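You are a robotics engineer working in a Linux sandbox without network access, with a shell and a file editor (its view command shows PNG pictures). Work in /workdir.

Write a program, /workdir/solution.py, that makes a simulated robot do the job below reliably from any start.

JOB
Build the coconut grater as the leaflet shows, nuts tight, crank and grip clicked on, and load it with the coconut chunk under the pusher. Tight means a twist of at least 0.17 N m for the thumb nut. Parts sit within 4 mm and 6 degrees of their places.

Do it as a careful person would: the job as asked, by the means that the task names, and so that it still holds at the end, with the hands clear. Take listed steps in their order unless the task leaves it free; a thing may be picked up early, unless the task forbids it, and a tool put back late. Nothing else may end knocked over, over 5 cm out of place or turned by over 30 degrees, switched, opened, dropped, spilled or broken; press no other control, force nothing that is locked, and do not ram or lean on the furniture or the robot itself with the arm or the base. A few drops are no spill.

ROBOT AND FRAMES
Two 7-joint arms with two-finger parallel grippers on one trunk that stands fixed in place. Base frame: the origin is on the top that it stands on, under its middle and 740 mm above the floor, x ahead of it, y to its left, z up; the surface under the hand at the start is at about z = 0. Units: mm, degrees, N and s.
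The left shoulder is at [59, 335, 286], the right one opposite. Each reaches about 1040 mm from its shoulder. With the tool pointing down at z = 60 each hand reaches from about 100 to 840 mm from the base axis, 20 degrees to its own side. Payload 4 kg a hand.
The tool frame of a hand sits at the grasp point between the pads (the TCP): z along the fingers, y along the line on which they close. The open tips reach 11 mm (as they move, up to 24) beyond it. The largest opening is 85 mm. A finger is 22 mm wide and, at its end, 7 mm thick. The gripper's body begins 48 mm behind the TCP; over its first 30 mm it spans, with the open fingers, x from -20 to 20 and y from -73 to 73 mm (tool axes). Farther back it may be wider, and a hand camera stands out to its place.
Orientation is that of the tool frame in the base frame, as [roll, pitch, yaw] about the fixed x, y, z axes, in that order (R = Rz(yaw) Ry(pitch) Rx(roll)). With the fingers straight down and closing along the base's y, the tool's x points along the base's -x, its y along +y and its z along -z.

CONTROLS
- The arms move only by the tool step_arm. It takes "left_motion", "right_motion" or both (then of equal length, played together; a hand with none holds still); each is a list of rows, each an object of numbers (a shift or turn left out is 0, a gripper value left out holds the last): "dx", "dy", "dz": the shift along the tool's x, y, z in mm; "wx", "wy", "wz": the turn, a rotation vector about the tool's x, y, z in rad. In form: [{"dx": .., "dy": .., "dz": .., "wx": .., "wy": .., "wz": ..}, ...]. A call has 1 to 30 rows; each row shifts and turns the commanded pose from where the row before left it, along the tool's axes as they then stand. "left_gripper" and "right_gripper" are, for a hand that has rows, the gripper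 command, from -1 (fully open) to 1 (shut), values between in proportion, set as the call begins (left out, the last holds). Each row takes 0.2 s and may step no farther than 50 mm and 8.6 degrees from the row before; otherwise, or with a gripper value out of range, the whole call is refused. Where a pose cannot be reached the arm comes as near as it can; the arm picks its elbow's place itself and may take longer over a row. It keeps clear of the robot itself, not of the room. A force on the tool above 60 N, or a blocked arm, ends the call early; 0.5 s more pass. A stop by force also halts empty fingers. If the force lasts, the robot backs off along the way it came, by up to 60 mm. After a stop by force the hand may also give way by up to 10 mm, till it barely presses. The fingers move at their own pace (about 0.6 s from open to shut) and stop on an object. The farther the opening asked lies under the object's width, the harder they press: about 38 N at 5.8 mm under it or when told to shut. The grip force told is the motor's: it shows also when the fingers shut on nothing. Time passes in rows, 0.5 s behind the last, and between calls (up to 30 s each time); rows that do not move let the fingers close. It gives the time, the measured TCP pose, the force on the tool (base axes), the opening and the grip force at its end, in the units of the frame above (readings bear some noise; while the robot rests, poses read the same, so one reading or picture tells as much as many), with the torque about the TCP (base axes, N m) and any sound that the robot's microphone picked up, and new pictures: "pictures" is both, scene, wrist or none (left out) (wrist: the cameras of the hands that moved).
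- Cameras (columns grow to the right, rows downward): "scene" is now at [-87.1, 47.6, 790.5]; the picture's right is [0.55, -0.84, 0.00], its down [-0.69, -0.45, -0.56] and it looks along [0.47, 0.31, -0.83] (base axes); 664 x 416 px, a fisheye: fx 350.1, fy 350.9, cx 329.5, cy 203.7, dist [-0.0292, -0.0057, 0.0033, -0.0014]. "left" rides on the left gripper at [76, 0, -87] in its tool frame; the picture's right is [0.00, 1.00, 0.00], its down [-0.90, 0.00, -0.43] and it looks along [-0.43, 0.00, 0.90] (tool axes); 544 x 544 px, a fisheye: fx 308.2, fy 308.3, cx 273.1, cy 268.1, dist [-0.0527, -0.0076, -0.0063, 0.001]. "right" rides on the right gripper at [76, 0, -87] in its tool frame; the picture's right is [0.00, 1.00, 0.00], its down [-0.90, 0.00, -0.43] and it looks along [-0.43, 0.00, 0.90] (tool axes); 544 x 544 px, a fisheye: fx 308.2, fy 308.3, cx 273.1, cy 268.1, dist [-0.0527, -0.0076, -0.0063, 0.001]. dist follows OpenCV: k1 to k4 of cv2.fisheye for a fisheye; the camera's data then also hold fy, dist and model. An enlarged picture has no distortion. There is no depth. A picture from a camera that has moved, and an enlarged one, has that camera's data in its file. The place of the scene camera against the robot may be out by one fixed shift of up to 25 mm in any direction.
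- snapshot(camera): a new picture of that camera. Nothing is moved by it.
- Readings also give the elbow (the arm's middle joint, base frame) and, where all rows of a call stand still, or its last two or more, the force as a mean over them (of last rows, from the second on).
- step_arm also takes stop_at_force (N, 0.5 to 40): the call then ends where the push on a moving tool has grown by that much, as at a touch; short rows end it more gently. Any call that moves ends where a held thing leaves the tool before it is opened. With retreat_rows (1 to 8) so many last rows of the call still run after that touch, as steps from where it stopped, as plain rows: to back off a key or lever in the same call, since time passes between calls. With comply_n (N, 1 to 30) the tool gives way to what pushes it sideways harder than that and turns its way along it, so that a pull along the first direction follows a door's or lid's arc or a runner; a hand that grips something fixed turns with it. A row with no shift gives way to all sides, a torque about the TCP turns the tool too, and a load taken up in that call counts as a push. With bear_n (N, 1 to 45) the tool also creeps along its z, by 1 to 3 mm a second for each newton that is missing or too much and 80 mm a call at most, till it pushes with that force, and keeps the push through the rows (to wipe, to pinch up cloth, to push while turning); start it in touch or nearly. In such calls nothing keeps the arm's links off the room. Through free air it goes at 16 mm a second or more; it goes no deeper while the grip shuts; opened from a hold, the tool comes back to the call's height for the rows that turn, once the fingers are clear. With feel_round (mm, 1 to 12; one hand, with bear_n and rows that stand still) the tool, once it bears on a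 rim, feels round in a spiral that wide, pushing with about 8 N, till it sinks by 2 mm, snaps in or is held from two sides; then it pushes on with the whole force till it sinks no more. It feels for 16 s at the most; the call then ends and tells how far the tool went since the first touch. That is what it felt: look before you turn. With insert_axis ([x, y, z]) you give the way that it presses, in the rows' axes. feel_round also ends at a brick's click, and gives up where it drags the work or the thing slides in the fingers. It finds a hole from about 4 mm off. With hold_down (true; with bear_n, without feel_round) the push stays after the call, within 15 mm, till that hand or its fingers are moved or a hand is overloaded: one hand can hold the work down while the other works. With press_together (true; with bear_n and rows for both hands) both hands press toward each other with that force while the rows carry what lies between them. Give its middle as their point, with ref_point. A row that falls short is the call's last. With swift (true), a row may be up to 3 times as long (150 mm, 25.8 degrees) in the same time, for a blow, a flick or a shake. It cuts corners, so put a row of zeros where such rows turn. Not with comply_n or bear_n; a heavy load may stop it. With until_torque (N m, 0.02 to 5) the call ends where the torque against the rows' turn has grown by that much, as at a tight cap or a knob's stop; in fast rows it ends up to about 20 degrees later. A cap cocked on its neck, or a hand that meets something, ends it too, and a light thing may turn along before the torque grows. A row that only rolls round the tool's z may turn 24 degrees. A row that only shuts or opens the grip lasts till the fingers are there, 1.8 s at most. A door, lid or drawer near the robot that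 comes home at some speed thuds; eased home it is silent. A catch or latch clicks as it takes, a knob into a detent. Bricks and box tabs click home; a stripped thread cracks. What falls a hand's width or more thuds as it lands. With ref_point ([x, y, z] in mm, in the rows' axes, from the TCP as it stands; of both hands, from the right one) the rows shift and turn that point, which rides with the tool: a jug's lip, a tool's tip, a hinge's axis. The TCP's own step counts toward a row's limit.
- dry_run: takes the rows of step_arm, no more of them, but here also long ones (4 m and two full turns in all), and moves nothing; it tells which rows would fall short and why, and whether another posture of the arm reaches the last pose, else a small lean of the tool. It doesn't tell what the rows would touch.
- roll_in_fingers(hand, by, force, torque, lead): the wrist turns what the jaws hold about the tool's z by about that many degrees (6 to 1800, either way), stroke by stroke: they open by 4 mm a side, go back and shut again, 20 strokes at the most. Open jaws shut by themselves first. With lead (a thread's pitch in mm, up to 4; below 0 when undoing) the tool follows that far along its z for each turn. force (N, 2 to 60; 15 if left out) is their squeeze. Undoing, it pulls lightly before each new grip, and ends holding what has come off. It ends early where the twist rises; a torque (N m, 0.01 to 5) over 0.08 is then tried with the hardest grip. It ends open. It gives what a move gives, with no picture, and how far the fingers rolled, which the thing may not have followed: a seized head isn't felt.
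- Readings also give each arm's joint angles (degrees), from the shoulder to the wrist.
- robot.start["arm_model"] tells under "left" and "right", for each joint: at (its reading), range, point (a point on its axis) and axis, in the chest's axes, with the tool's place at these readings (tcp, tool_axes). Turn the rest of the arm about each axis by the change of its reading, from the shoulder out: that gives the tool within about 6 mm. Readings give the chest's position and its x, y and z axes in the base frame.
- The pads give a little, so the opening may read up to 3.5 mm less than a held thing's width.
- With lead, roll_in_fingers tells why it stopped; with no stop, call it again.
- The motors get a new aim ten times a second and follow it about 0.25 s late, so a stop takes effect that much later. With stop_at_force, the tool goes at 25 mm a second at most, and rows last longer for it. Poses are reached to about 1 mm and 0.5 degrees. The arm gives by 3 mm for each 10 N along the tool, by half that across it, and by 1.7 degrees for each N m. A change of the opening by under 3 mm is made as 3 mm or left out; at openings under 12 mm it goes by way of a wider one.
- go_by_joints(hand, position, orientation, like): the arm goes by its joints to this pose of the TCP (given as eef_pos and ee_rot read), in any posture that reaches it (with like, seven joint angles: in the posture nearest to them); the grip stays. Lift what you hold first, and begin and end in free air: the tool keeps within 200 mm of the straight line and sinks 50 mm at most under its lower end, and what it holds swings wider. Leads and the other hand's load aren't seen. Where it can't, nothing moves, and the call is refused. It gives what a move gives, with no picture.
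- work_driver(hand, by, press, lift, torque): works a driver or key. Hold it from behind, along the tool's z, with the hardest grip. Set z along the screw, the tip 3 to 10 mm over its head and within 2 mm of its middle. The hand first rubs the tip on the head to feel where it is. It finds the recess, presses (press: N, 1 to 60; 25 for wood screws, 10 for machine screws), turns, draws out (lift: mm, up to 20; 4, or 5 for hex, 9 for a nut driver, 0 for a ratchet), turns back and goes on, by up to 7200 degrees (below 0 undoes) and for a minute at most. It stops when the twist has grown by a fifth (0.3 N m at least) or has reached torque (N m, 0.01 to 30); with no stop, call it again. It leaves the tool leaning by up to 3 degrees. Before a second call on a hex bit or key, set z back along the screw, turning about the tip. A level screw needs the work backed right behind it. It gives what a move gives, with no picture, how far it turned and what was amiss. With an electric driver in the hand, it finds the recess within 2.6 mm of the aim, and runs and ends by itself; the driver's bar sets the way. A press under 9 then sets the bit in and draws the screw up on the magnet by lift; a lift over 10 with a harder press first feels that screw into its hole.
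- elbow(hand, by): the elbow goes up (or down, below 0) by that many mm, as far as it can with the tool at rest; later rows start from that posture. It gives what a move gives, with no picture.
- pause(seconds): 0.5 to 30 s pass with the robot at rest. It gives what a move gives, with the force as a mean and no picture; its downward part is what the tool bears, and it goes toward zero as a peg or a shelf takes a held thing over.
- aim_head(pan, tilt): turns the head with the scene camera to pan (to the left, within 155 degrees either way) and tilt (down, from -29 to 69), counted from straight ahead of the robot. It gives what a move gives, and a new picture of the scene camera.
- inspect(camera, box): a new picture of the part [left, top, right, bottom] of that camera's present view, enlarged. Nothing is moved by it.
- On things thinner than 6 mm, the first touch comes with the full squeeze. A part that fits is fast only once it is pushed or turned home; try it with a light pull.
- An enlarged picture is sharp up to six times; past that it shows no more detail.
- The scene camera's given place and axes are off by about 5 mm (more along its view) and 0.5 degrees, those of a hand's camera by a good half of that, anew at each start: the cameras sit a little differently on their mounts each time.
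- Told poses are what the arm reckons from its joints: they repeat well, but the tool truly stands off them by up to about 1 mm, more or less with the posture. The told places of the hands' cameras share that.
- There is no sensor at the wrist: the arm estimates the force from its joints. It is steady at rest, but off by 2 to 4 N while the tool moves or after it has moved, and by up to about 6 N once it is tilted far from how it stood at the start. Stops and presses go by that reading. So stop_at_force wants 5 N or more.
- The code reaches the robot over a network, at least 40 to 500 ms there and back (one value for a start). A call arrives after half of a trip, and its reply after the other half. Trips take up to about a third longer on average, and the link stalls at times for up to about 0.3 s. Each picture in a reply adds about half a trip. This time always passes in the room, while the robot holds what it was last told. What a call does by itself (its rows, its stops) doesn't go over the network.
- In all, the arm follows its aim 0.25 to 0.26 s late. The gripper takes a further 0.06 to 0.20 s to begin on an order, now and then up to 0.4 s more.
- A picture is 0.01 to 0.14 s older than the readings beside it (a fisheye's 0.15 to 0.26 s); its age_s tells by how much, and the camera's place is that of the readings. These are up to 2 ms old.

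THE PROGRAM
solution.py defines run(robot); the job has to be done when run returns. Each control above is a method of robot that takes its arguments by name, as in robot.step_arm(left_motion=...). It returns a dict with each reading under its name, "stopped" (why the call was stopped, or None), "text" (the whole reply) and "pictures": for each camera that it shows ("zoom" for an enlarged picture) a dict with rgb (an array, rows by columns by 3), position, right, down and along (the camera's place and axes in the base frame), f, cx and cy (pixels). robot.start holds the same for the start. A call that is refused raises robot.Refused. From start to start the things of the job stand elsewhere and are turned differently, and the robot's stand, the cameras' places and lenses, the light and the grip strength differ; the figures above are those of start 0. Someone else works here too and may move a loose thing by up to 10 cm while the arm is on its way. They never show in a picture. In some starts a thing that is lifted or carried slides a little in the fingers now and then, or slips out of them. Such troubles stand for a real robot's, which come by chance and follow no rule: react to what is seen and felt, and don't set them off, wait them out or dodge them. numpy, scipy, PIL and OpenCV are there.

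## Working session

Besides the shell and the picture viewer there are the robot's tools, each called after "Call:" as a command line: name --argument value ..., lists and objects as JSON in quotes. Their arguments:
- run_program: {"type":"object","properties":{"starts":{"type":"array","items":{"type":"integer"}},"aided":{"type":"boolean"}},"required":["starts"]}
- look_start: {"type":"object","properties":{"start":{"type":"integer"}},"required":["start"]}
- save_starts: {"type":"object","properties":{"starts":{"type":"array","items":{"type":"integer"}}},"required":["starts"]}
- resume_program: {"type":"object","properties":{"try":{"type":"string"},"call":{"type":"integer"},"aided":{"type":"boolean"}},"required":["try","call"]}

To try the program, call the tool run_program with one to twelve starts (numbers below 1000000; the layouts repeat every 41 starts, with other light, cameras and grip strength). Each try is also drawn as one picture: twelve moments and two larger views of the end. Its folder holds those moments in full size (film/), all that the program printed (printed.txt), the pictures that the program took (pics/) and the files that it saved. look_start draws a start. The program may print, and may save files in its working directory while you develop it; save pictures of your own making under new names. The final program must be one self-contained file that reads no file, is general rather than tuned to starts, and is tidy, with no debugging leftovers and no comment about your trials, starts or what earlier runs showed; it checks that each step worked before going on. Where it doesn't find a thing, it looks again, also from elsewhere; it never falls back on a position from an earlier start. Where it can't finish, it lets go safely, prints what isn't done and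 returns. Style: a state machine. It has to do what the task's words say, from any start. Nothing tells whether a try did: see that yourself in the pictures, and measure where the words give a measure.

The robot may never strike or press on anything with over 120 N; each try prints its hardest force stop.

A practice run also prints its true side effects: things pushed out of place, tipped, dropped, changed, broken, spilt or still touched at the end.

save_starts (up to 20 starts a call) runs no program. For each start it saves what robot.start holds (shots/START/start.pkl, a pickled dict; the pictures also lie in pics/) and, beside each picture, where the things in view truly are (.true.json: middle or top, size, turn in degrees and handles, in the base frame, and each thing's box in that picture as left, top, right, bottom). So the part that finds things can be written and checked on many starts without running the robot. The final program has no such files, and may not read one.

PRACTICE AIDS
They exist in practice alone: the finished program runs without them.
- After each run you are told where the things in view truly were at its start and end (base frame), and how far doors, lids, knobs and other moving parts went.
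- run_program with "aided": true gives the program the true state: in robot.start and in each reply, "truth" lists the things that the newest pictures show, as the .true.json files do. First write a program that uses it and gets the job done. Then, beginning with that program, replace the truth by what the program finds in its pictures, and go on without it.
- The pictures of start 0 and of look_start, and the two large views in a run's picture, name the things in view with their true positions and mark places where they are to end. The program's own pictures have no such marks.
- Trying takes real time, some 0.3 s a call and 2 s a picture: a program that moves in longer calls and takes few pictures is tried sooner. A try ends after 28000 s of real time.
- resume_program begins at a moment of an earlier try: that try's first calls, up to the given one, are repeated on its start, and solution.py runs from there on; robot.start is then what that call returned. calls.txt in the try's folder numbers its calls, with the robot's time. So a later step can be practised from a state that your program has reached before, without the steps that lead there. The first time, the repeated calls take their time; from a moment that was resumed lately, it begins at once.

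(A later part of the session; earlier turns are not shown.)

```bash
cd /workdir; cat src/f_arm.py src/g_plan.py src/h_scene.py
```

```text
# ----------------------------------------------------------------------------
# Moving an arm and looking through its camera.
# ----------------------------------------------------------------------------

class Link:
    """The robot and its latest readings."""

    def __init__(self, robot):
        self.robot, self.readings = robot, dict(robot.start)

    def call(self, control, **arguments):
        reply = getattr(self.robot, control)(**arguments)
        self.readings.update(reply)
        return reply


def between(A, B, shares):
    """Poses on the straight way from A to B."""
    twist = to_twist(inverse(A) @ B)
    return [A @ from_twist(share * twist) for share in shares]


def eased(A, B, stride):
    """Rows of at most stride mm and a few degrees from A to B, starting and ending gently."""
    distance, angle = gap(A, B)
    count = math.ceil(max(distance / stride, angle / 4.5, 1e-3))
    weights = np.array([0.5] + [1.0] * (count - 1) + [0.35, 0.15])
    return between(A, B, np.cumsum(weights) / weights.sum())


def paced(A, B, stride):
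    count = math.ceil(max(gap(A, B)[0] / stride, gap(A, B)[1] / 3, 1e-3))
    return between(A, B, np.arange(1, count + 1) / count)


class Arm:
    def __init__(self, link, side):
        self.link, self.side = link, side
        self.chain = Chain(link.readings, side)
        self.aim = self.tool
        self.lens = View(link.readings['pictures'][side])
        self.camera = inverse(self.tool) @ self.lens.told
        self.mount = np.eye(4)
        self.load = np.zeros((0, 4))
        self.rest = np.radians([0, -15, 0, 68, 0, 92, 0]) * self.chain.signs

    def reading(self, name):
        return np.array(self.link.readings[f'{self.side}_{name}'], float)

    @property
    def tool(self):
        return pose(self.reading('eef_pos'), Rotation.from_euler('xyz', self.reading('ee_rot'), degrees=True).as_matrix())

    @property
    def joints(self):
        return np.radians(self.reading('joint angles'))

    @property
    def width(self):
        return float(np.clip(self.reading('grip_width'), 0, OPEN))

    @property
    def force(self):
        return self.reading('wrist_force')

    @property
    def resting(self):
        return bool(np.abs(self.joints - self.rest).max() < 0.2)

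    def spheres(self):
        return np.concatenate([hand_spheres(self.width), self.load])

    def follow(self, poses, width=None, **options):
        """Goes through the poses, one a row. Tells why the arm was stopped, if it was."""
        if width is not None:
            options[f'{self.side}_gripper'] = float(np.clip(1 - 2 * width / OPEN, -1, 1))
        for first in range(0, len(poses), 30):
            rows = []
            for T in poses[first:first + 30]:
                twist = to_twist(inverse(self.aim) @ T).round(7)
                rows.append(dict(zip(('dx', 'dy', 'dz', 'wx', 'wy', 'wz'), twist.tolist())))
                self.aim = T
            stopped = self.link.call('step_arm', **{f'{self.side}_motion': rows}, **options)['stopped']
            if stopped:
                self.aim = self.tool
                return stopped
        return None

    def glide(self, *targets, stride=28.0, width=None):
        """Goes through free air, straight from target to target."""
        poses = [T for A, B in zip((self.aim, *targets), targets) for T in eased(A, B, stride)]
        stopped = self.follow(poses + poses[-1:], width)
        if stopped or gap(self.tool, targets[-1])[0] > 4:
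            self.aim = self.tool
            raise Mishap(f'the {self.side} arm did not get through')

    def feel(self, target, force, stride=5.0):
        """Goes slowly toward the target; tells whether something stopped it."""
        return bool(self.follow(paced(self.aim, target, stride), stop_at_force=force))

    def set_jaws(self, width):
        self.follow([self.aim] * 3, width)

    def go(self, goal):
        """Goes straight to a posture by the joints, in legs so short that the robot keeps to that way."""
        start = self.joints
        count = math.ceil((np.abs(goal - start) / np.radians((40, 40, 40, 40, 40, 40, 80))).max())
        for joints in np.linspace(start, goal, count + 1)[1:]:
            T = self.chain.forward(joints[None])[0][0]
            angles = Rotation.from_matrix(T[:3, :3]).as_euler('xyz', degrees=True)
            try:
                stopped = self.link.call('go_by_joints', hand=self.side, position=T[:3, 3].tolist(),
                                         orientation=angles.tolist(), like=np.degrees(joints).tolist())['stopped']
            except self.link.robot.Refused:
                return False
            self.aim = self.tool
            if stopped:
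                raise Mishap(f'the {self.side} arm was stopped on its way')
            if np.abs(self.joints - joints).max() > 0.2:
                return False
        return True

    def look(self, points):
        """An enlarged picture that holds these points."""
        self.lens.pose = self.tool @ self.camera @ self.mount
        pixels = np.clip(self.lens.project(points), 0, self.lens.size - 1)
        side = int(np.clip(np.ptp(pixels, axis=0).max() + 24, 110, self.lens.size.min()))
        corner = np.clip((pixels.min(0) + pixels.max(0) - side) // 2, 0, self.lens.size - side).astype(int)
        reply = self.link.call('inspect', camera=self.side, box=[*corner.tolist(), *(corner + side).tolist()])
        view = View(reply['pictures']['zoom'], self.mount)
        view.screens = apply(self.tool, np.concatenate([linkage(self.width), Shape(pads(self.width)).triangles]))
        return view

    def calibrate(self):
        """Finds how the camera sits on the hand from where it sees the open pads."""
        shape = Shape(pads(float(self.reading('grip_width'))))
        self.mount = np.eye(4)
        view = self.look(apply(self.tool, shape.corners))
        view.screens = apply(self.tool, linkage(self.width))
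        seen, score = locate([view], shape, self.tool, (2.5, 2.5, 2.5, 0.25, 0.25, 0.25), view.told)
        if score > 0.6:
            self.mount = inverse(view.told) @ self.tool @ inverse(seen) @ view.told
        return score > 0.6


class Mishap(Exception):
    """Something did not go as planned."""


# ----------------------------------------------------------------------------
# Planning: which hand takes a part how, and the way from posture to posture.
# ----------------------------------------------------------------------------

@dataclass
class Postures:
    """Postures from which an arm can follow paths: which path, the joints at its ends, the price."""
    path: np.ndarray
    first: np.ndarray
    last: np.ndarray
    price: np.ndarray


def sweep(paths, stride=14.0):
    """Paths (count, keys, 4, 4) with poses added between their keys, which differ little in turn."""
    legs = []
    for k in range(paths.shape[1] - 1):
        A, B = paths[:, k, None], paths[:, k + 1, None]
        count = math.ceil(np.linalg.norm((B - A)[..., :3, 3], axis=-1).max() / stride) + 1
        legs.append(A + np.linspace(0, 1, count)[:, None, None] * (B - A))
    return np.concatenate(legs, 1)


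def placed(spheres, tools):
    return spheres[:, :3] @ np.swapaxes(tools[..., :3, :3], -1, -2) + tools[..., None, :3, 3]


def room_for(paths, spheres, solids):
    """The least clearance of spheres that ride along each path."""
    centres = placed(spheres, sweep(paths))
    return solids.clearance(centres.reshape(-1, len(spheres), 3), spheres[:, 3], 25).reshape(len(paths), -1).min(1)


def above_table(paths, spheres):
    return (placed(spheres, paths)[..., 2] - spheres[:, 3]).min((1, 2))


def arm_clearance(chain, tools, links, solids):
    """How far the links are from the room and the table, and the hand from the upper arm."""
    hand = placed(np.array([(0, 0, -20, 0), (0, 0, -120, 0), (70, 0, -130, 0)]), tools)
    own = np.linalg.norm(hand[:, :, None] - links[:, None, :3], axis=3).min((1, 2)) - 125
    return np.minimum.reduce([solids.clearance(links, chain.radii), (links[..., 2] - chain.radii).min(1), own])


def postures(arm, paths, prices, solids, most=120):
    """Finds and prices the postures for the cheapest paths."""
    chain = arm.chain
    chosen = np.argsort(prices)[:most]
    chosen = chosen[np.isfinite(prices[chosen])]
    if not len(chosen):
        return Postures(chosen, np.zeros((0, 7)), np.zeros((0, 7)), np.zeros(0))
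    index, joints = chain.seeds(paths[chosen, 0])
    path, first, price = chosen[index], None, np.zeros(len(index))
    for k in range(paths.shape[1] if len(path) else 0):
        joints, arrived, links = chain.track(joints, paths[path, k])
        here = chain.strain(joints) + crowding(arm_clearance(chain, paths[path, k], links, solids) - 8, 45)
        price = np.maximum(price, np.where(arrived & (chain.margin(joints) > 6), here, np.inf))
        first = joints if first is None else first
    good = np.isfinite(price)
    return Postures(path[good], (joints if first is None else first)[good], joints[good], price[good] + prices[path[good]])


def effort(a, b):
    """A price for the joint travel from each of the postures a to each of b."""
    return (np.abs(a[:, None] - b) * (1.0, 1.0, 0.8, 0.8, 0.4, 0.5, 0.25)).sum(2) * 0.3


def leg_prices(arm, starts, ends, solids):
    """Prices moves of the joints from starts to ends; one that the robot would not make directly is barred."""
    chain, spheres = arm.chain, arm.spheres()
    count = int(np.clip(np.abs(ends - starts).max() * 10, 8, 30))
    shares = np.linspace(0, 1, count)[:, None]
    joints = starts[:, None] + shares * (ends - starts)[:, None]
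    tools, points, _ = chain.forward(joints.reshape(-1, 7))
    centres = placed(spheres, tools)
    clearance = np.minimum.reduce([solids.clearance(centres, spheres[:, 3]), (centres[..., 2] - spheres[:, 3]).min(1),
                                   arm_clearance(chain, tools, chain.link_spheres(points), solids)])
    clearance = clearance.reshape(len(starts), count)
    at_ends = clearance[:, :1] + shares.T * (clearance[:, -1:] - clearance[:, :1])
    needed = np.minimum(at_ends - 5, 20)
    way = tools[:, :3, 3].reshape(len(starts), count, 3)
    stray = np.linalg.norm(way - (way[:, :1] + shares * (way[:, -1:] - way[:, :1])), axis=2).max(1)
    sink = np.minimum(way[:, 0, 2], way[:, -1, 2]) - way[..., 2].min(1)
    price = 1 + 0.3 * np.abs(ends - starts).max(1) + 6 * (np.maximum(1 - clearance / 50, 0) ** 2).mean(1)
    return np.where((clearance > needed).all(1) & (stray < 170) & (sink < 35), price, np.inf)


def waypoints(arm, start, goal):
    """Postures between two others, with the hand raised or drawn toward the free middle of the room."""
    chain = arm.chain
    shares = np.linspace(0, 1, 5)[:, None]
    joints = start + shares * (goal - start)
    tools = chain.forward(joints)[0]
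    line = tools[0, :3, 3] + shares * (tools[-1, :3, 3] - tools[0, :3, 3])
    middle = np.array([360, 0.45 * chain.points[0, 1], 430])
    raised = np.column_stack([line[:, :2], np.maximum(line[:, 2] + 90, 350)])
    targets = np.tile(tools, (3, 1, 1))
    targets[:, :3, 3] = np.concatenate([raised, (raised + middle) / 2, np.tile(middle, (5, 1))])
    found, arrived, _ = chain.track(np.tile(joints, (3, 1)), targets, 8)
    found = np.concatenate([joints[1:-1], found[arrived]])
    return found[chain.margin(found) > 8]


def route(arm, start, goal, solids):
    """The postures by which the arm gets from start to goal, or None."""
    if leg_prices(arm, start[None], goal[None], solids)[0] < 3.2:
        return [goal]
    nodes = np.concatenate([start[None], waypoints(arm, start, goal), goal[None]])
    prices = np.full((len(nodes),) * 2, np.inf)
    prices[0, 1:] = leg_prices(arm, np.tile(start, (len(nodes) - 1, 1)), nodes[1:], solids)
    prices[1:-1, -1] = leg_prices(arm, nodes[1:-1], np.tile(goal, (len(nodes) - 2, 1)), solids)
    if min(prices[0, -1], (prices[0] + prices[:, -1]).min()) > 6:
        for k in range(1, len(nodes) - 1):
            prices[k, 1:-1] = leg_prices(arm, np.tile(nodes[k], (len(nodes) - 2, 1)), nodes[1:-1], solids)
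    totals, before = dijkstra(np.where(np.isfinite(prices), prices, 0), indices=0, return_predecessors=True)
    if not np.isfinite(totals[-1]):
        return None
    way = [len(nodes) - 1]
    while before[way[0]] > 0:
        way.insert(0, before[way[0]])
    return list(nodes[way])


# ----------------------------------------------------------------------------
# What is known about the table: the furniture, the parts and their places.
# ----------------------------------------------------------------------------

@dataclass(eq=False)
class Part:
    """A part, with its seat on its host and the way (in the host's frame) and length of its travel there."""
    kind: Kind
    host: 'Part' = None
    seat: np.ndarray = None
    travel: float = 0.0
    way: np.ndarray = field(default_factory=lambda: -Z)
    fastening: str = 'rests'
    turns: list = None
    pose: np.ndarray = None
    fitted: bool = False

    @property
    def target(self):
        return self.host.pose @ self.seat

    @property
    def inward(self):
        return self.host.pose[:3, :3] @ self.way


def leaflet():
    """The parts in the order of the leaflet's steps."""
    kinds = make_kinds()
    base = Part(kinds['base'], fitted=True)
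    bowl = Part(kinds['bowl'], base, shift(-33, 0, 16), 5)
    post = Part(kinds['post'], base, shift(40, 0, 16), 30)
    pin = Part(kinds['pin'], base, shift(40, -21.5, 31.5) @ turn(X, 90), 51, Y)
    cradle = Part(kinds['cradle'], post, shift(0, 0, 85), 16)
    drum = Part(kinds['drum'], cradle, shift(-34, 0, 48.8) @ turn(Y, 90), 25)
    hood = Part(kinds['hood'], cradle, shift(0, 0, 49.5), 25)
    nuts = [Part(kinds['nut'], cradle, shift(0, y, 57.5), 12.5, fastening='screws', turns=about_z(2)) for y in (-56, 56)]
    crank = Part(kinds['crank'], drum, shift(0, 0, 78.5), 14, fastening='clicks', turns=about_z(4)[1::2])
    grip = Part(kinds['grip'], crank, shift(70, 0, 8.5), 23, fastening='clicks')
    chunk = Part(kinds['chunk'], hood, shift(0, 0, 24.5), 54, fastening='drops')
    pusher = Part(kinds['pusher'], hood, shift(0, 0, 48.2), 30)
    return [base, bowl, post, pin, cradle, drum, hood, *nuts, crank, grip, chunk, pusher]


class Scene:
    def __init__(self):
        self.parts = leaflet()
        self.furniture = Solids()
        self.clutter = Solids()

    def furnish(self, left, right, front):
        """Sets up the walls beside the table's edges, the leaflets and the robot's own stand."""
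        self.furniture = Solids().add(np.eye(4), [
            box((-900, left, -100), (1100, left + 200, 1600)), box((-900, right - 200, -100), (1100, right, 1600)),
            box((front + 190, -900, -100), (1200, 900, 1600)),
            rod(52, 0, 25), rod(30, 0, 800), box((-20, -30, 0), (70, 30, 110)),
            *(rod(r, bottom, top, 60, y) for y in (330, -330) for r, bottom, top in ((48, 0, 230), (56, 230, 340)))])
        self.furniture.add(shift(front) @ turn(Y, 26.6), [box((0, -900, -20), (120, 900, 300))])

    def solids(self, chosen):
        solids = Solids()
        for part in self.parts:
            if part.pose is not None and chosen(part):
                solids.add(part.pose, part.kind.solids)
        return solids

    def around(self, but=None):
        """All that stands round the grater."""
        return self.furniture + self.clutter + self.solids(lambda p: not p.fitted and p is not but)

    def built(self, but=None):
        return self.solids(lambda p: p.fitted and p is not but)

    def screened(self, view, *shown):
        """The view, knowing that parts near the ones shown may hide them."""
        middle = apply(shown[0].pose, shown[0].kind.shape.middle)
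        near = [p for p in self.parts if p.pose is not None and p not in shown
                and np.linalg.norm(p.pose[:3, 3] - middle) < 260]
        twin = copy.copy(view)
        twin.screens = np.concatenate([view.screens] + [apply(p.pose, p.kind.shape.triangles) for p in near])
        return twin


def arm_solids(arm, *all_joints):
    """The room that an arm takes up in these postures."""
    chain = arm.chain
    hand = np.array([(0, 0, -5, 36), (0, 34, -62, 40), (0, -34, -62, 40), (0, 0, -115, 52), (0, 0, -160, 52),
                     (85, 0, -104, 32), (64, 0, -158, 52)], float)
    tools, points, _ = chain.forward(np.array(all_joints))
    centres = np.concatenate([chain.link_spheres(points), placed(hand, tools)], 1)
    radii = np.concatenate([chain.radii, hand[:, 3]])
    return Solids(balls=[np.append(centre, radius) for posture in centres for centre, radius in zip(posture, radii)])
```

```bash
cd /workdir; cat src/i_choice.py src/k_job.py; cat dev/hook.py dev/build.py
```

```text
# ----------------------------------------------------------------------------
# Choosing a grasp that suits both the fetching of a part and its fitting.
# ----------------------------------------------------------------------------

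LOOK = shift(0, 0, -105)
HOVER = shift(-20, 0, -65)
LEAD_IN = 9.0
DROP = 39.5


@dataclass
class Plan:
    """A hand, its grasp, which of the part's like sides it is used on, and the posture to begin from."""
    arm: Arm
    grasp: Grasp
    turned: np.ndarray
    joints: np.ndarray
    price: float


def lifted(tool):
    return moved(tool, max(70, 210 - tool[2, 3]) * Z)


def fetch_path(tool):
    return np.array([tool @ LOOK, tool, lifted(tool)])


def fit_path(part, tool):
    """The tool's poses for the fitting: hovering, about to enter, letting go, drawn back."""
    home = part.target @ tool
    before = moved(home, -part.inward * (part.travel + LEAD_IN))
    if part.fastening == 'drops':
        home = moved(home, -part.inward * DROP)
    return np.array([before @ HOVER, before, home, home @ LOOK])


def path_prices(paths, grasp, load, carrying, around, built):
    """Prices paths by the room that they leave the hand, and its load between the keys carrying."""
    hand = hand_spheres(grasp.opening)
    prices = np.where(np.minimum(above_table(paths, hand), above_table(paths, hand_spheres(grasp.width))) > 0.3, 0.0, np.inf)
    for spheres, keys, solids, wanted in ((hand, slice(None), around, 20), (hand, slice(None), built, 5),
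                                          (load, carrying, around, 10)):
        live = np.flatnonzero(np.isfinite(prices))
        if len(live):
            prices[live] += 2 * crowding(room_for(paths[live, keys], spheres, solids), wanted)
    return prices


def fetch_choices(scene, part, grasp):
    turns = np.array(part.kind.symmetries)
    paths = np.array([fetch_path(part.pose @ turned @ grasp.tool) for turned in turns])
    load = cover(part.kind.solids, inverse(grasp.tool))
    return turns, paths, path_prices(paths, grasp, load, slice(1, 3), scene.around(part), scene.built())


def fit_choices(scene, part, grasp, held):
    turns = np.array(part.turns or part.kind.symmetries)
    paths = np.array([fit_path(part, turned @ inverse(held)) for turned in turns])
    load = cover(part.kind.solids, held)
    return turns, paths, path_prices(paths, grasp, load, slice(0, 3), scene.around(part), scene.built())


def gathered(choices, grasps):
    """The choices for several grasps as one: turns, paths, prices, and the grasp of each."""
    turns, paths, prices = (np.concatenate(column) for column in zip(*choices))
    which = np.repeat(np.arange(len(choices)), [len(choice[0]) for choice in choices])
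    return turns, paths, prices + np.array([grasp.cost / 2 for grasp in grasps])[which], which


def fetch_plans(scene, part, arms):
    """Ways to fetch a part from which it can also be fitted, the best first."""
    grasps = part.kind.grasps
    turns, paths, prices, which = gathered([fetch_choices(scene, part, g) for g in grasps], grasps)
    _, fit_paths, fit_prices, fit_which = gathered([fit_choices(scene, part, g, inverse(g.tool)) for g in grasps], grasps)
    prices[~np.isin(which, fit_which[np.isfinite(fit_prices)])] = np.inf
    fit_prices[~np.isin(fit_which, which[np.isfinite(prices)])] = np.inf
    plans = []
    for arm, other in (arms, arms[::-1]):
        solids = scene.around(part) + scene.built() + arm_solids(other, other.rest)
        fetch, fitting = postures(arm, paths, prices, solids), postures(arm, fit_paths, fit_prices, solids)
        if not len(fetch.path) or not len(fitting.path):
            continue
        onward = np.where(which[fetch.path, None] == fit_which[fitting.path], effort(fetch.last, fitting.first) + fitting.price, np.inf)
        totals = fetch.price + onward.min(1) + effort(arm.joints[None], fetch.first)[0] + (0.0 if other.resting else 0.7)
        plans += [Plan(arm, grasps[which[fetch.path[k]]], turns[fetch.path[k]], fetch.first[k], totals[k])
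                  for k in np.argsort(totals)[:6] if np.isfinite(totals[k])]
    return sorted(plans, key=lambda plan: plan.price)


def fit_plans(scene, part, arm, grasp, held, solids):
    """Ways to fit the part that the arm holds, the best first."""
    turns, paths, prices = fit_choices(scene, part, grasp, held)
    fitting = postures(arm, paths, prices, solids)
    totals = fitting.price + effort(arm.joints[None], fitting.first)[0]
    return [Plan(arm, grasp, turns[fitting.path[k]], fitting.first[k], totals[k]) for k in np.argsort(totals)[:8]]


# ----------------------------------------------------------------------------
# The job, as a state machine.
# ----------------------------------------------------------------------------

class State(Enum):
    SURVEY = auto()
    CHOOSE = auto()
    APPROACH = auto()
    GRASP = auto()
    CARRY = auto()
    ALIGN = auto()
    INSERT = auto()
    RELEASE = auto()
    VERIFY = auto()
    FINISH = auto()
    DONE = auto()


def corners(part, T=None):
    return apply(part.pose if T is None else T, part.kind.shape.corners)


class Job:
    def __init__(self, robot):
        self.link = Link(robot)
        self.arms = [Arm(self.link, side) for side in ('left', 'right')]
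        self.scene = Scene()
        self.part = self.plan = self.held = None

    def run(self, state=State.SURVEY):
        while state is not State.DONE:
            state = getattr(self, state.name.lower())()

    @property
    def arm(self):
        return self.plan.arm

    def other(self, arm):
        return self.arms[arm is self.arms[0]]

    def obstacles(self, arm):
        other = self.other(arm)
        carried = self.part if self.held is not None else None
        return self.scene.around(carried) + self.scene.built(carried) + arm_solids(other, other.joints)

    def travel(self, arm, joints):
        """Takes the arm to a posture, if there is a way."""
        way = route(arm, arm.joints, joints, self.obstacles(arm))
        return way is not None and all(arm.go(posture) for posture in way)

    def park(self, arm):
        if not arm.resting and not self.travel(arm, arm.rest):
            raise Mishap(f'the {arm.side} arm finds no way to its rest')

    def sight(self, view, part, spread):
        """Refines the pose of a part that stands still; tells how well it matches the picture."""
        found, score = locate([self.scene.screened(view, part)], part.kind.shape, part.pose, spread)
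        if score > 0.45:
            part.pose = found
        return score

    def choose(self):
        self.part = next((part for part in self.scene.parts if not part.fitted), None)
        return State.FINISH if self.part is None else State.APPROACH

    def approach(self):
        part = self.part
        for plan in fetch_plans(self.scene, part, self.arms):
            self.park(self.other(plan.arm))
            if self.travel(plan.arm, plan.joints):
                self.plan = plan
                part.pose = part.pose @ plan.turned
                return State.GRASP
        raise Mishap(f'no way to reach the {part.kind.label}')

    def grasp(self):
        part, arm, grasp = self.part, self.arm, self.plan.grasp
        arm.set_jaws(grasp.opening)
        upright = part.kind.turned and abs(part.pose[2, 2]) > 0.9
        self.sight(arm.look(corners(part)), part, (3, 3, 0.6, 0, 0, 0 if upright else 5))
        tool = part.pose @ grasp.tool
        arm.glide(tool @ shift(0, 0, -48))
        if arm.feel(tool, 10):
            raise Mishap('the fingers met something')
        arm.set_jaws(0)
        self.held = inverse(arm.tool) @ part.pose
        arm.load = cover(part.kind.solids, self.held)
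        arm.glide(lifted(arm.aim))
        return State.CARRY

    def carry(self):
        arm = self.arm
        for plan in fit_plans(self.scene, self.part, arm, self.plan.grasp, self.held, self.obstacles(arm)):
            if self.travel(arm, plan.joints):
                self.plan = plan
                return State.ALIGN
        raise Mishap(f'no way to carry the {self.part.kind.label}')

    def align(self):
        part, arm = self.part, self.arm
        part.pose = arm.tool @ self.held
        near = [*corners(part), *corners(part, part.target), *corners(part.host)]
        view = arm.look(near)
        pinch = arm.tool @ shift(0, 0, tip_reach(arm.width) - 8)
        part.pose, _ = locate([self.scene.screened(view, part)], part.kind.shape, part.pose, (1.5, 0.7, 0.8, 1, 2, 1), pinch)
        self.held = inverse(arm.tool) @ part.pose
        self.sight(view, part.host, (1.5, 1.5, 0.6, 0.3, 0.3, 1))
        return State.INSERT

    def insert(self):
        part, arm = self.part, self.arm
        home = part.target @ self.plan.turned @ inverse(self.held)
        arm.glide(moved(home, -part.inward * (part.travel + LEAD_IN)))
        arm.feel(moved(home, part.inward * 2), 10, 3.5)
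        return State.RELEASE

    def release(self):
        part, arm = self.part, self.arm
        part.pose = arm.tool @ self.held
        arm.aim, tool = arm.aim, arm.tool
        arm.follow([tool] * 2)
        arm.set_jaws(self.plan.grasp.opening)
        self.held, arm.load = None, np.zeros((0, 4))
        arm.glide(tool @ LOOK)
        return State.VERIFY

    def verify(self):
        part, arm = self.part, self.arm
        part.pose = part.target
        self.sight(arm.look(corners(part)), part, (2, 2, 2, 1, 1, 0 if part.kind.turned else 2))
        part.fitted = True
        return State.CHOOSE

    def finish(self):
        for arm in self.arms:
            self.park(arm)
        return State.DONE


def run(robot):
    Job(robot).run()

# ================= dev hook =================
import pickle, base64, traceback, time as _time, zlib
from PIL import Image
np.set_printoptions(precision=1,suppress=True,linewidth=200)
DEV=dict(calls=0,pics=0,link=None,log=[],verbose=True)
def P(*a): print('[%d %.0fs]'%(DEV['calls'],DEV['link'].readings['time']),*a)
def show(T):
    return '%s rpy%s'%(T[:3,3].round(1),Rotation.from_matrix(T[:3,:3]).as_euler('xyz',degrees=True).round(1))
def delta(A,B):
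    return 'd%s r%s'%((B[:3,3]-A[:3,3]).round(1),np.degrees(Rotation.from_matrix(B[:3,:3]@A[:3,:3].T).as_rotvec()).round(1))
_call=Link.call
def call(self,control,**a):
    t0=self.readings['time']; q0={h:np.array(self.readings[h+'_joint angles']) for h in('left','right')}
    try: r=_call(self,control,**a)
    except Exception as e:
        P('REFUSED',control,e); raise
    DEV['calls']+=1
    if control=='go_by_joints':
        h=a['hand']; q=np.array(r[h+'_joint angles'])
        if DEV['verbose'] or r['stopped'] or abs(q-a['like']).max()>4: P('  go',h,'dq %.0f'%abs(q-q0[h]).max(),'t %.1f'%(r['time']-t0),'off %.1f'%abs(q-a['like']).max(),q.round(),r['stopped'] or '')
    elif control=='step_arm':
        for h in('left','right'):
          if h+'_motion' in a:
            extra=[l for l in r['text'].split('\n') if not l.startswith(('time','left_','right_','chest','head','left joints','right joints'))]
            if extra or r['stopped'] or (DEV['verbose'] and (len(a)>1)):
                P('  step',h,len(a[h+'_motion']),{k:round(v,2) if isinstance(v,float) else v for k,v in a.items() if 'motion' not in k},'pos',r[h+'_eef_pos'],'F',r[h+'_wrist_force'],'w',r[h+'_grip_width'],r[h+'_grip_force'],extra)
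    elif control not in('inspect','snapshot','aim_head'):
        h=a.get('hand','left')
        P('  ',control,a,'pos',r[h+'_eef_pos'],r[h+'_ee_rot'],'F',r[h+'_wrist_force'],'w',r[h+'_grip_width'],[l for l in r['text'].split('\n') if not l.startswith(('time','left_','right_','chest','head','left joints','right joints'))])
    return r
Link.call=call
def overlay(view,items):
    im=view.rgb.copy()
    for shape,T,col in items:
        p,_,s=shape.outline(apply(inverse(T),view.eye),700); w=apply(T,p); w=w[unhidden(w,view.eye,view.screens)]
        for u in view.project(w):
            if 0<=u[0]<im.shape[1]-1 and 0<=u[1]<im.shape[0]-1: im[int(round(u[1])),int(round(u[0]))]=col
    return im
_locate=locate
def locate(views,shape,guess,spread,frame=None,**k):
    T,s=_locate(views,shape,guess,spread,frame,**k)
    job=DEV.get('job'); name=next((p.kind.label for p in job.scene.parts if p.kind.shape is shape),'other').split()[-1]
    if not DEV.get('quiet'):
        DEV['pics']+=1
        P('  locate',name,'%.2f'%s,delta(guess,T),'#%d'%DEV['pics'])
        Image.fromarray(overlay(views[0],[(shape,T,(0,0,255))])).save('L%03d_%s.jpg'%(DEV['pics'],name),quality=88)
    return T,s
def save_state(job,state):
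    parts=job.scene.parts
    d=dict(state=state.name,calls=DEV['calls'],parts=[{k:v for k,v in vars(p).items() if k in('pose','fitted','rest','tries')} for p in parts],
        furniture=job.scene.furniture.entries,clutter=job.scene.clutter.entries,
        arms=[{k:v for k,v in vars(a).items() if k in('aim','mount','load','camera')} for a in job.arms],held=job.held,
        part=job.part and parts.index(job.part),
        plan=job.plan and (job.arms.index(job.plan.arm),vars(job.plan.grasp),job.plan.turned,job.plan.joints))
    pickle.dump(d,open('state_%04d.pkl'%DEV['calls'],'wb'))
def load_state(job,d):
    parts=job.scene.parts
    for p,v in zip(parts,d['parts']): vars(p).update(v)
    for a,v in zip(job.arms,d['arms']): vars(a).update(v)
    job.scene.furniture=Solids(d['furniture']); job.scene.clutter=Solids(d['clutter']); job.held=d['held']
    job.part=None if d['part'] is None else parts[d['part']]
    if d['plan']: job.plan=Plan(job.arms[d['plan'][0]],Grasp(**d['plan'][1]),d['plan'][2],d['plan'][3],0)
    DEV['calls']=d['calls']
    return State[d['state']]
def wrap_states(cls):
    for st in State:
        n=st.name.lower()
        if hasattr(cls,n):
            def make(f,st):
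                def g(self):
                    save_state(self,st); P(st.name,self.part.kind.label if self.part else '')
                    if DEV.get('stop') and DEV['stop'](self,st): return State.DONE
                    return f(self)
                return g
            setattr(cls,n,make(getattr(cls,n),st))
class Resumed:
    def __init__(s,robot,first):
        s.__dict__['r']=robot; s.__dict__['start']={**first,**robot.start,'pictures':first['pictures']}
    def __getattr__(s,n): return getattr(s.r,n)
def run(robot):
    cls=globals().get('DevJob',Job); wrap_states(cls)
    blob=globals().get('BLOB') and pickle.loads(zlib.decompress(base64.b64decode(BLOB)))
    if blob: robot=Resumed(robot,blob['first'])
    else:
        first=dict(robot.start); first['pictures']={k:{**v,'rgb':np.zeros_like(v['rgb'])} for k,v in first['pictures'].items()}; first.pop('truth',None)
        pickle.dump(first,open('first.pkl','wb'))
    job=cls(robot); DEV['job']=job; DEV['link']=job.link
    if blob: pickle.dump(blob['first'],open('first.pkl','wb'))
    t=_time.process_time()
    try:
        if blob:
            st=load_state(job,blob['state'])
            if hasattr(job,'resumed'): st=job.resumed(st) or st
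            job.run(st)
        else: job.run()
    except Exception: print(traceback.format_exc()[-1500:])
    P('end; cpu %.0f s'%(_time.process_time()-t))
"""build.py [exp.py] [run:call]  -> solution.py ; no args = final program"""
import sys,glob,pickle,base64,zlib
src=''.join(open(f).read() for f in sorted(glob.glob('/workdir/src/*.py')))
args=sys.argv[1:]
if args:
    src+=open('/workdir/dev/hook.py').read()
    for a in args:
        if a.endswith('.py'): src+='\n'+open('/workdir/dev/'+a).read()
        elif ':' in a:
            r,c=a.split(':'); d=glob.glob(f'/workdir/runs/{int(r):03d}_*')[0]
            blob=dict(first=pickle.load(open(d+'/first.pkl','rb')),state=pickle.load(open(f'{d}/state_{int(c):04d}.pkl','rb')))
            print(d,blob['state']['state'],blob['state']['part'])
            src+='\nBLOB=%r\n'%base64.b64encode(zlib.compress(pickle.dumps(blob))).decode()
compile(src,'solution.py','exec')
open('/workdir/solution.py','w').write(src); print(len(src.split('\n')),'lines')
```

```bash
cd /workdir; for f in e8 e16 e17 e20 fake util common t8 truth load sheet t15 t16; do echo "#### $f"; cat dev/$f.py; done
```

```text
#### e8
def tr(job,*names):
    return [(t['name'][-4:],t.get('centre'),t.get('yaw'),t.get('tilt')) for t in job.link.readings.get('truth',[]) if any(n in t['name'] for n in names) and t['centre'][2]>20]
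class DevJob(Job):
    def resumed(self,st):
        DEV["verbose"]=False; DEV["calls"]=233
        arm=self.arm; eye=self.other(arm); arm.aim=arm.tool; eye.aim=eye.tool
        self.held=None; arm.load=np.zeros((0,4)); self.part.pose=self.part.target; self.part.fitted=True
        arm.glide(arm.aim@turn(Z,7)); arm.glide(arm.aim@LOOK)
        self.park(eye)
        return State.CHOOSE
    def insert(self):
        part, arm = self.part, self.arm
        if part.fastening!='screws': return super().insert()
        home=part.target@self.plan.turned@inverse(self.held)
        at=lambda a,h:moved(home@turn(Z,a),h*Z)
        arm.glide(at(-30,part.travel+LEAD_IN))
        arm.feel(at(-30,2),7,2.5); h=arm.tool[2,3]-home[2,3]; P('h',h)
        if h>8: raise Mishap('missed')
        h-=1.5
        arm.follow([at(a,h) for a in (-30,-30,-20,-10,0,10,20,30)])
        stops=0
        for k in range(55):
            arm.follow([at(a,h) for a in(30,10,-10,-30)] if not stops else [arm.aim]+between(arm.aim,at(-30,h),(1/3,2/3,1)),32)
            if k<34: arm.follow([at(a,h) for a in(-30,-10,10,30)],21.5); continue
            if stops==2:
                arm.follow([at(a,h) for a in(-30,-20,-10,0,10,20,30)],0); break
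            st=arm.follow([at(a,h) for a in(-30,-20,-10,0,10,20,30)],0,until_torque=0.22)
            stops=stops+1 if st else 0
            self.link.call('snapshot',camera=arm.side)
            P(k,bool(st),'a %.1f'%np.degrees(to_twist(inverse(home)@arm.tool)[5]),tr(self,'thumb','hood'))
        self.link.call('snapshot',camera=arm.side); P(tr(self,'thumb','hood','base'))
        arm.follow([arm.aim]+between(arm.aim,at(0,h),(1/2,1)),32)
        return State.RELEASE
DEV['stop']=lambda job,st: job.part is job.scene.parts[9] and st is State.INSERT
#### e16
DEV['stop']=lambda job,st: job.part is job.scene.parts[11] and st is State.APPROACH
class DevJob(Job):
    def resumed(self,st):
        DEV['verbose']=False; DEV['calls']=391
        part,arm=self.part,self.arm; arm.aim=arm.tool
        self.held,arm.load=None,np.zeros((0,4))
        drum=part.host
        T=drum.pose@part.seat
        down=min(range(360),key=lambda a:(T@turn(Z,a))[2,0]); part.pose=T@turn(Z,down)
        v=snap(arm,'crank',corners(part))
        part.pose,s=locate([self.scene.screened(v,part)],part.kind.shape,part.pose,(1.5,1.5,2,1,1,6),part.pose)
        part.fitted=True
        return State.CHOOSE
    def approach(self):
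        part = self.part
        for plan in fetch_plans(self.scene, part, self.arms):
            if plan.arm.side!='right': continue
            self.park(self.other(plan.arm))
            if self.travel(plan.arm, plan.joints):
                self.plan = plan; part.pose = part.pose @ plan.turned
                return State.GRASP
        raise Mishap('no way')
    def insert(self):
        part,arm=self.part,self.arm; helper=self.other(arm); hood=self.scene.parts[6]
        if arm.width<10: raise Mishap('empty')
        home=part.target@self.plan.turned@inverse(self.held); way=part.inward
        ideal=self.scene.parts[0].pose@self.scene.parts[2].seat@self.scene.parts[4].seat@hood.seat
        P('hood',show(hood.pose),show(ideal))
        G=[g for g in grasps((0,0,62),-Z,Y,41.5,14,(30,-30),spare=20)]
        tools=[ideal@g.tool for g in G]; tools=[T for T in tools if T[:3,2]@ideal[:3,0]>0]
        paths=np.array([[T@LOOK,T] for T in tools]); sol=self.scene.around(part)+arm_solids(arm,arm.joints)
        ps=postures(helper,paths,np.zeros(len(paths)),sol); P(ps.price)
        k=ps.price.argmin(); T=tools[ps.path[k]]; P(show(T))
        if not self.travel(helper,ps.first[k]): raise Mishap('no way')
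        helper.set_jaws(62); snap(helper,'chute',corners(hood))
        helper.glide(T@shift(0,0,-45)); P(helper.feel(T,10)); helper.set_jaws(0); note(self,'gripped','adle','hood','base')
        def n(name):
            r=self.link.call('snapshot',camera='scene')
            P(name,'depth %.1f'%((arm.tool[:3,3]-home[:3,3])@way),arm.force,helper.force,helper.tool[:3,3],tr(self,'crank','adle','base'))
        n('held')
        for d in (3,6,8): helper.follow([moved(T,-d*Z)]*3); n('press')
        v=snap(arm,'hover',[*corners(part),*corners(part.host)])
        arm.glide(moved(home,-way*(part.travel+LEAD_IN))); n('before'); snap(arm,'before')
        arm.feel(moved(home,way*3),8,3.5); n('felt'); snap(arm,'felt')
        a=arm.aim
        for k in range(1,12):
            arm.follow([moved(a,way*2.5*k)]*3); t=self.link.readings['text']; n(k)
            if 'snap' in t or np.linalg.norm(arm.force)>36: break
        snap(arm,'on')
        arm.follow(paced(arm.aim,home,4)+[home]*2); n('relaxed')
        arm.set_jaws(36); self.held,arm.load=None,np.zeros((0,4)); arm.glide(home@LOOK)
        helper.follow([T]*3); helper.set_jaws(62); helper.glide(T@LOOK); n('free')
        return State.VERIFY
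#### e17
class DevJob(Job):
    def resumed(self,st):
        DEV['verbose']=False
        if self.part is self.scene.parts[11]:
            h=self.scene.parts[6]; h.pose=self.scene.parts[0].pose@self.scene.parts[2].seat@self.scene.parts[4].seat@h.seat
    def insert(self):
        part,arm=self.part,self.arm
        if arm.width<10: raise Mishap('empty')
        home=part.target@self.plan.turned@inverse(self.held); way=part.inward
        arm.glide(moved(home,-way*(part.travel+LEAD_IN))); snap(arm,'before')
        if part.fastening=='drops': P(arm.feel(moved(home,-way*DROP),8,3.5))
        else: P(arm.feel(moved(home,way*2),8,3.5))
        P('depth %.1f'%((arm.tool[:3,3]-home[:3,3])@way),arm.width); snap(arm,'in')
        return State.RELEASE
    def verify(self):
        st=super().verify(); snap(self.arm,'after',corners(self.part.host)); P(tr(self,'chunk','pusher','hood')); note(self,'x','chunk','pusher','hood'); return st
#### e20
def vantages(arm, target, distance, slant):
    ways = [Z] + [apply(turn(level(a), tilt), Z) for tilt in (14, 28, 42) for a in range(0, 360, 45)]
    tools = [tool_pose(target + distance * way, -way, level(roll)) @ turn(X, -19) @ inverse(arm.camera) for way in ways for roll in range(0, 360, 45)]
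    return np.array(tools), np.repeat([(angle_between(way, slant) / 20) ** 2 for way in ways], 8)
def dump(name,v): pickle.dump({k:x for k,x in vars(v).items() if k!='cache'},open(name+'.pkl','wb'))
class DevJob(Job):
    def survey(self):
        DEV['verbose']=False; DEV['quiet']=True
        truth={}
        def grab():
            for t in self.link.readings.get('truth',[]): truth[t['name'],tuple(t['centre'])]=t
        grab()
        nx,ny=next(t['centre'][:2] for t in truth.values() if t['name']=='brass top nut')
        dev_room(self.scene,nx,ny); self.scene.clutter.add(np.eye(4),[box((0,-300,0),(700,700,110))])
        for a in self.arms: self.park(a)
        for a in self.arms:
            P(a.calibrate(),to_twist(a.mount)[:3])
            dump('W_rest_'+a.side,View(self.link.call('snapshot',camera=a.side)['pictures'][a.side],a.mount)); grab()
        dump('W_scene',View(self.link.call('aim_head',pan=0,tilt=62)['pictures']['scene'])); grab()
        left,right,front=ny+717,ny-320,nx+215
        ys=np.linspace(left-130,right+130,4); xs=(30+(front-30)*0.25,30+(front-30)*0.75)
        for k,(x,y) in enumerate([(xs[(i+j)%2],y) for j,y in enumerate(ys) for i in (0,1)]):
            arm=self.arms[int(y<0)]; self.park(self.other(arm)); target=np.array([x,y,20.])
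            tools,prices=vantages(arm,target,470,Z); sol=self.obstacles(arm)
            paths=np.stack([tools,tools],1)
            prices=prices+crowding(room_for(paths,arm.spheres(),sol),25)
            ps=postures(arm,paths[:,:1],prices,sol,200); tot=ps.price+effort(arm.joints[None],ps.first)[0]
            for i in np.argsort(tot)[:4]:
                if self.travel(arm,ps.first[i]): break
            else: P('cannot'); continue
            v=arm.look(target+np.array([(a*170,b*170,0) for a in(1,-1) for b in (1,-1)])); dump('Z%d'%k,v); grab()
            P(k,'%.1f'%tot[i],v.eye.round(),target,np.degrees(arm.joints).round(),'%.2f'%v.scale(target))
            if k%2==0: dump('W%d'%k,View(self.link.call('snapshot',camera=arm.side)['pictures'][arm.side],arm.mount))
        pickle.dump(list(truth.values()),open('truth.pkl','wb'))
        return State.DONE
#### fake
# offline helpers: a scene from start 0's fitted poses, arms without a robot
class FakeRobot:
    class Refused(Exception): pass
    def __init__(s,start): s.start=start
def start0_poses(sc):
    P=sc.parts; k=lambda i:P[i].kind
    up=lambda x,y,a=0:shift(x,y,0)@turn(Z,a)
    poses=[up(435,200.1,-91.1),up(436.9,444.1),up(529.1,353,112.4),up(160.3,171)@k(3).rests[0]@turn(Y,180),up(294.7,297.4,20.1),up(387.5,-48.5),up(261.2,448,122.9),
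      up(367.3,56.3),up(304,-87),up(257,7.3,54.3)@k(9).rests[0],up(208.9,-0.2,-66)@k(10).rests[0],up(530.7,202.7,-72),up(465.2,1,170.9)]
    for p,T in zip(P,poses): p.pose=T
def dev_room(sc,nx,ny):
    sc.furnish(ny+722,ny-322,nx+215)
    sc.clutter=Solids().add(shift(nx,ny),[box((-42,-172,0),(82,-48,162)),rod(14,0,22),rod(17,0,53,70,0),box((-172,-87,0),(-68,17,23)),rod(17,0,55,-110,-180),box((-45,-255,0),(55,-215,40))])
#### util
def camera_at(arm,eye,target,up=Z):
    a=unit(np.subtract(target,eye)); d=unit(-(up-a*(a@up))); C=pose(eye,np.column_stack([np.cross(d,a),d,a]))
    return C@inverse(arm.camera)
def reach(job,arm,tools):
    paths=np.array([[T] for T in tools]); sol=job.obstacles(arm)
    c=room_for(np.concatenate([paths,paths],1),arm.spheres(),sol)
    ps=postures(arm,paths,crowding(c,20),sol)
    tot=ps.price+effort(arm.joints[None],ps.first)[0]
    for k in np.argsort(tot)[:4]:
        if job.travel(arm,ps.first[k]): return True
    P('cannot reach'); return False
#### common
def tr(job,*names):
    return [(t['name'][-4:],t.get('centre'),t.get('yaw'),t.get('tilt')) for t in job.link.readings.get('truth',[]) if any(n in t['name'] for n in names) and t['centre'][2]>20]
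def snap(arm,name,pts=None,cam=None):
    v=arm.look(apply(arm.tool,[(-15,-25,0),(15,25,0),(0,0,70),(20,0,60)]) if pts is None else pts); Image.fromarray(v.rgb).save('S%03d_%s.jpg'%(DEV['calls'],name),quality=90)
    pickle.dump({k:x for k,x in vars(v).items() if k!='cache'},open('V%03d_%s.pkl'%(DEV['calls'],name),'wb')); return v
def note(job,name,*names):
    job.link.call('snapshot',camera='scene'); P(name,tr(job,*names))
#### t8
exec(open('/workdir/dev/load.py').read()); exec(open('/workdir/dev/fake.py').read())
link=Link(FakeRobot(pickle.load(open('shots/0/start.pkl','rb')))); arms=[Arm(link,'left'),Arm(link,'right')]
sc=Scene(); start0_poses(sc); dev_room(sc,380,-170)
def setj(a,q): link.readings[a.side+'_joint angles']=np.degrees(q)
for a in arms:
    o=arms[a is arms[0]]
    t=time.time(); r=route(a,a.joints,a.rest,sc.around()+sc.built()+arm_solids(o,o.joints)); print('park',a.chain.forward(a.rest[None])[0][0][:3,3],r and len(r),time.time()-t); setj(a,a.rest)
for p in sc.parts[1:]:
    t=time.time(); plans=fetch_plans(sc,p,arms); t1=time.time()-t
    if not plans: print(p.kind.label,'NO PLAN'); p.pose=p.target; p.fitted=True; continue
    pl=plans[0]; a=pl.arm; o=arms[a is arms[0]]; setj(o,o.rest)
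    G=p.pose@pl.turned@pl.grasp.tool
    t=time.time(); r=route(a,a.joints,pl.joints,sc.around()+sc.built()+arm_solids(o,o.joints))
    print(f'{p.kind.label:14s}',a.side,'%.1f'%pl.price,'t %.1f %.1f'%(t1,time.time()-t),'z',G[:3,2],'x',G[:3,0],np.degrees(pl.joints).round(),r and len(r))
    q=a.chain.track(a.chain.track(pl.joints[None],G[None])[0],lifted(G)[None])[0][0]; setj(a,q)
    a.load=cover(p.kind.solids,inverse(pl.grasp.tool)); sol=sc.around(p)+sc.built()+arm_solids(o,o.joints)
    fp=fit_plans(sc,p,a,pl.grasp,inverse(pl.grasp.tool),sol)[0]; t=time.time(); r=route(a,q,fp.joints,sol); G=p.target@fp.turned@pl.grasp.tool
    print(' '*14,'  fit %.1f'%fp.price,'t %.1f'%(time.time()-t),'    z',G[:3,2],'x',G[:3,0],np.degrees(fp.joints).round(),r and len(r))
    a.load=np.zeros((0,4)); setj(a,a.chain.track(fp.joints[None],(G@LOOK)[None])[0][0])
    p.pose=p.target; p.fitted=True
start0_poses(sc)
for p in sc.parts[1:]: p.fitted=False
for i in (3,9,10):
    p=sc.parts[i]
    for g in p.kind.grasps:
        T=p.pose@g.tool; path=np.array([fetch_path(T)])
        if T[2,2]<0: print(p.kind.label,T[:3,2],T[:3,0],above_table(path,hand_spheres(g.width)),room_for(path,hand_spheres(g.opening),sc.around(p)),fetch_choices(sc,p,g)[2].min())
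#### truth
import json,glob
def start_truth(s):
    out={}
    for c in('scene','left','right'):
        for t in json.load(open(f'/workdir/shots/{s}/pics/000_{c}.true.json'))['things']:
            out[(t['name'],tuple(t['centre']))]=t
    return list(out.values())
#### load
import glob,pickle,json,time,sys,os
for f in sorted(glob.glob('/workdir/src/*.py')): exec(compile(open(f).read(),f,'exec'))
from PIL import Image
np.set_printoptions(precision=2,suppress=True,linewidth=200)
def overlay(view,items,up=1,col=(0,0,255)):
    im=cv2.resize(view.rgb,None,fx=up,fy=up,interpolation=cv2.INTER_CUBIC)
    for shape,T in items:
        p,_,s=shape.outline(apply(inverse(T),view.eye),900); w=apply(T,p); w=w[unhidden(w,view.eye,view.screens)]
        for u in (view.project(w)+0.5)*up-0.5:
            if 0<=u[0]<im.shape[1]-1 and 0<=u[1]<im.shape[0]-1: im[int(round(u[1])),int(round(u[0]))]=col
    return im
def sheet(ims,fn,cols=4,size=544):
    ims=[cv2.resize(i,(size,size),interpolation=cv2.INTER_AREA) if i.shape[:2]!=(size,size) else i for i in ims]
    while len(ims)%cols: ims.append(ims[0]*0)
    Image.fromarray(np.vstack([np.hstack(ims[i:i+cols]) for i in range(0,len(ims),cols)])).save(fn)
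def loadview(fn):
    v=View.__new__(View); vars(v).update(pickle.load(open(fn,'rb'))); v.cache={}; return v
def show(T):
    return '%s rpy%s'%(T[:3,3].round(1),Rotation.from_matrix(T[:3,:3]).as_euler('xyz',degrees=True).round(1))
def rpy(p,a): return pose(p,Rotation.from_euler('xyz',a,degrees=True).as_matrix())
#### sheet
import sys,glob,cv2,numpy as np
fs=[f for a in sys.argv[3:] for f in sorted(glob.glob(a))]
cols,size=int(sys.argv[1]),int(sys.argv[2]); ims=[]
for f in fs:
    i=cv2.imread(f); s=size/max(i.shape[:2]); i=cv2.resize(i,None,fx=s,fy=s,interpolation=cv2.INTER_AREA)
    c=np.zeros((size,size,3),np.uint8); c[:i.shape[0],:i.shape[1]]=i[:size,:size]
    cv2.putText(c,f.split('/')[-1][:-4],(3,14),0,0.45,(255,0,255),1); ims.append(c)
while len(ims)%cols: ims.append(ims[0]*0)
cv2.imwrite('/workdir/pics/a.jpg',np.vstack([np.hstack(ims[i:i+cols]) for i in range(0,len(ims),cols)]),[1,88]); print(len(fs))
#### t15
exec(open('/workdir/dev/load.py').read())
d=sys.argv[1]; ims=[]
for f in sorted(glob.glob(d+'/Z*.pkl'))+sorted(glob.glob(d+'/W*.pkl'))[:4]:
    v=loadview(f); print(f,v.size,v.focal,v.centre); ims.append(v.rgb)
sheet(ims,'pics/a.jpg',4,480)
#### t16
exec(open('/workdir/dev/load.py').read())
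ims=[]
for d in ('037_start0','037_start7','037_start13'):
  for f in ('W_rest_left','W2','W4'):
    v=loadview(f'runs/{d}/{f}.pkl')
    tone=v.smooth(0.9)
    gx,gy=(cv2.Sobel(tone,cv2.CV_32F,*o,scale=0.25) for o in((1,0),(0,1)))
    s=np.sqrt((gx**2+gy**2).sum(2))*0.9
    im=v.rgb.copy(); im[s>6]=(0,255,255); im[s>9]=(0,0,255); im[s>14]=(255,0,255)
    ims+= [v.rgb[:400],im[:400]] if f!='W4' else [im[:400]]
ims=[np.hstack(ims[i:i+5]) for i in range(0,15,5)]
Image.fromarray(np.vstack(ims)).resize((2176,960)).save('pics/a.jpg',quality=90)
```

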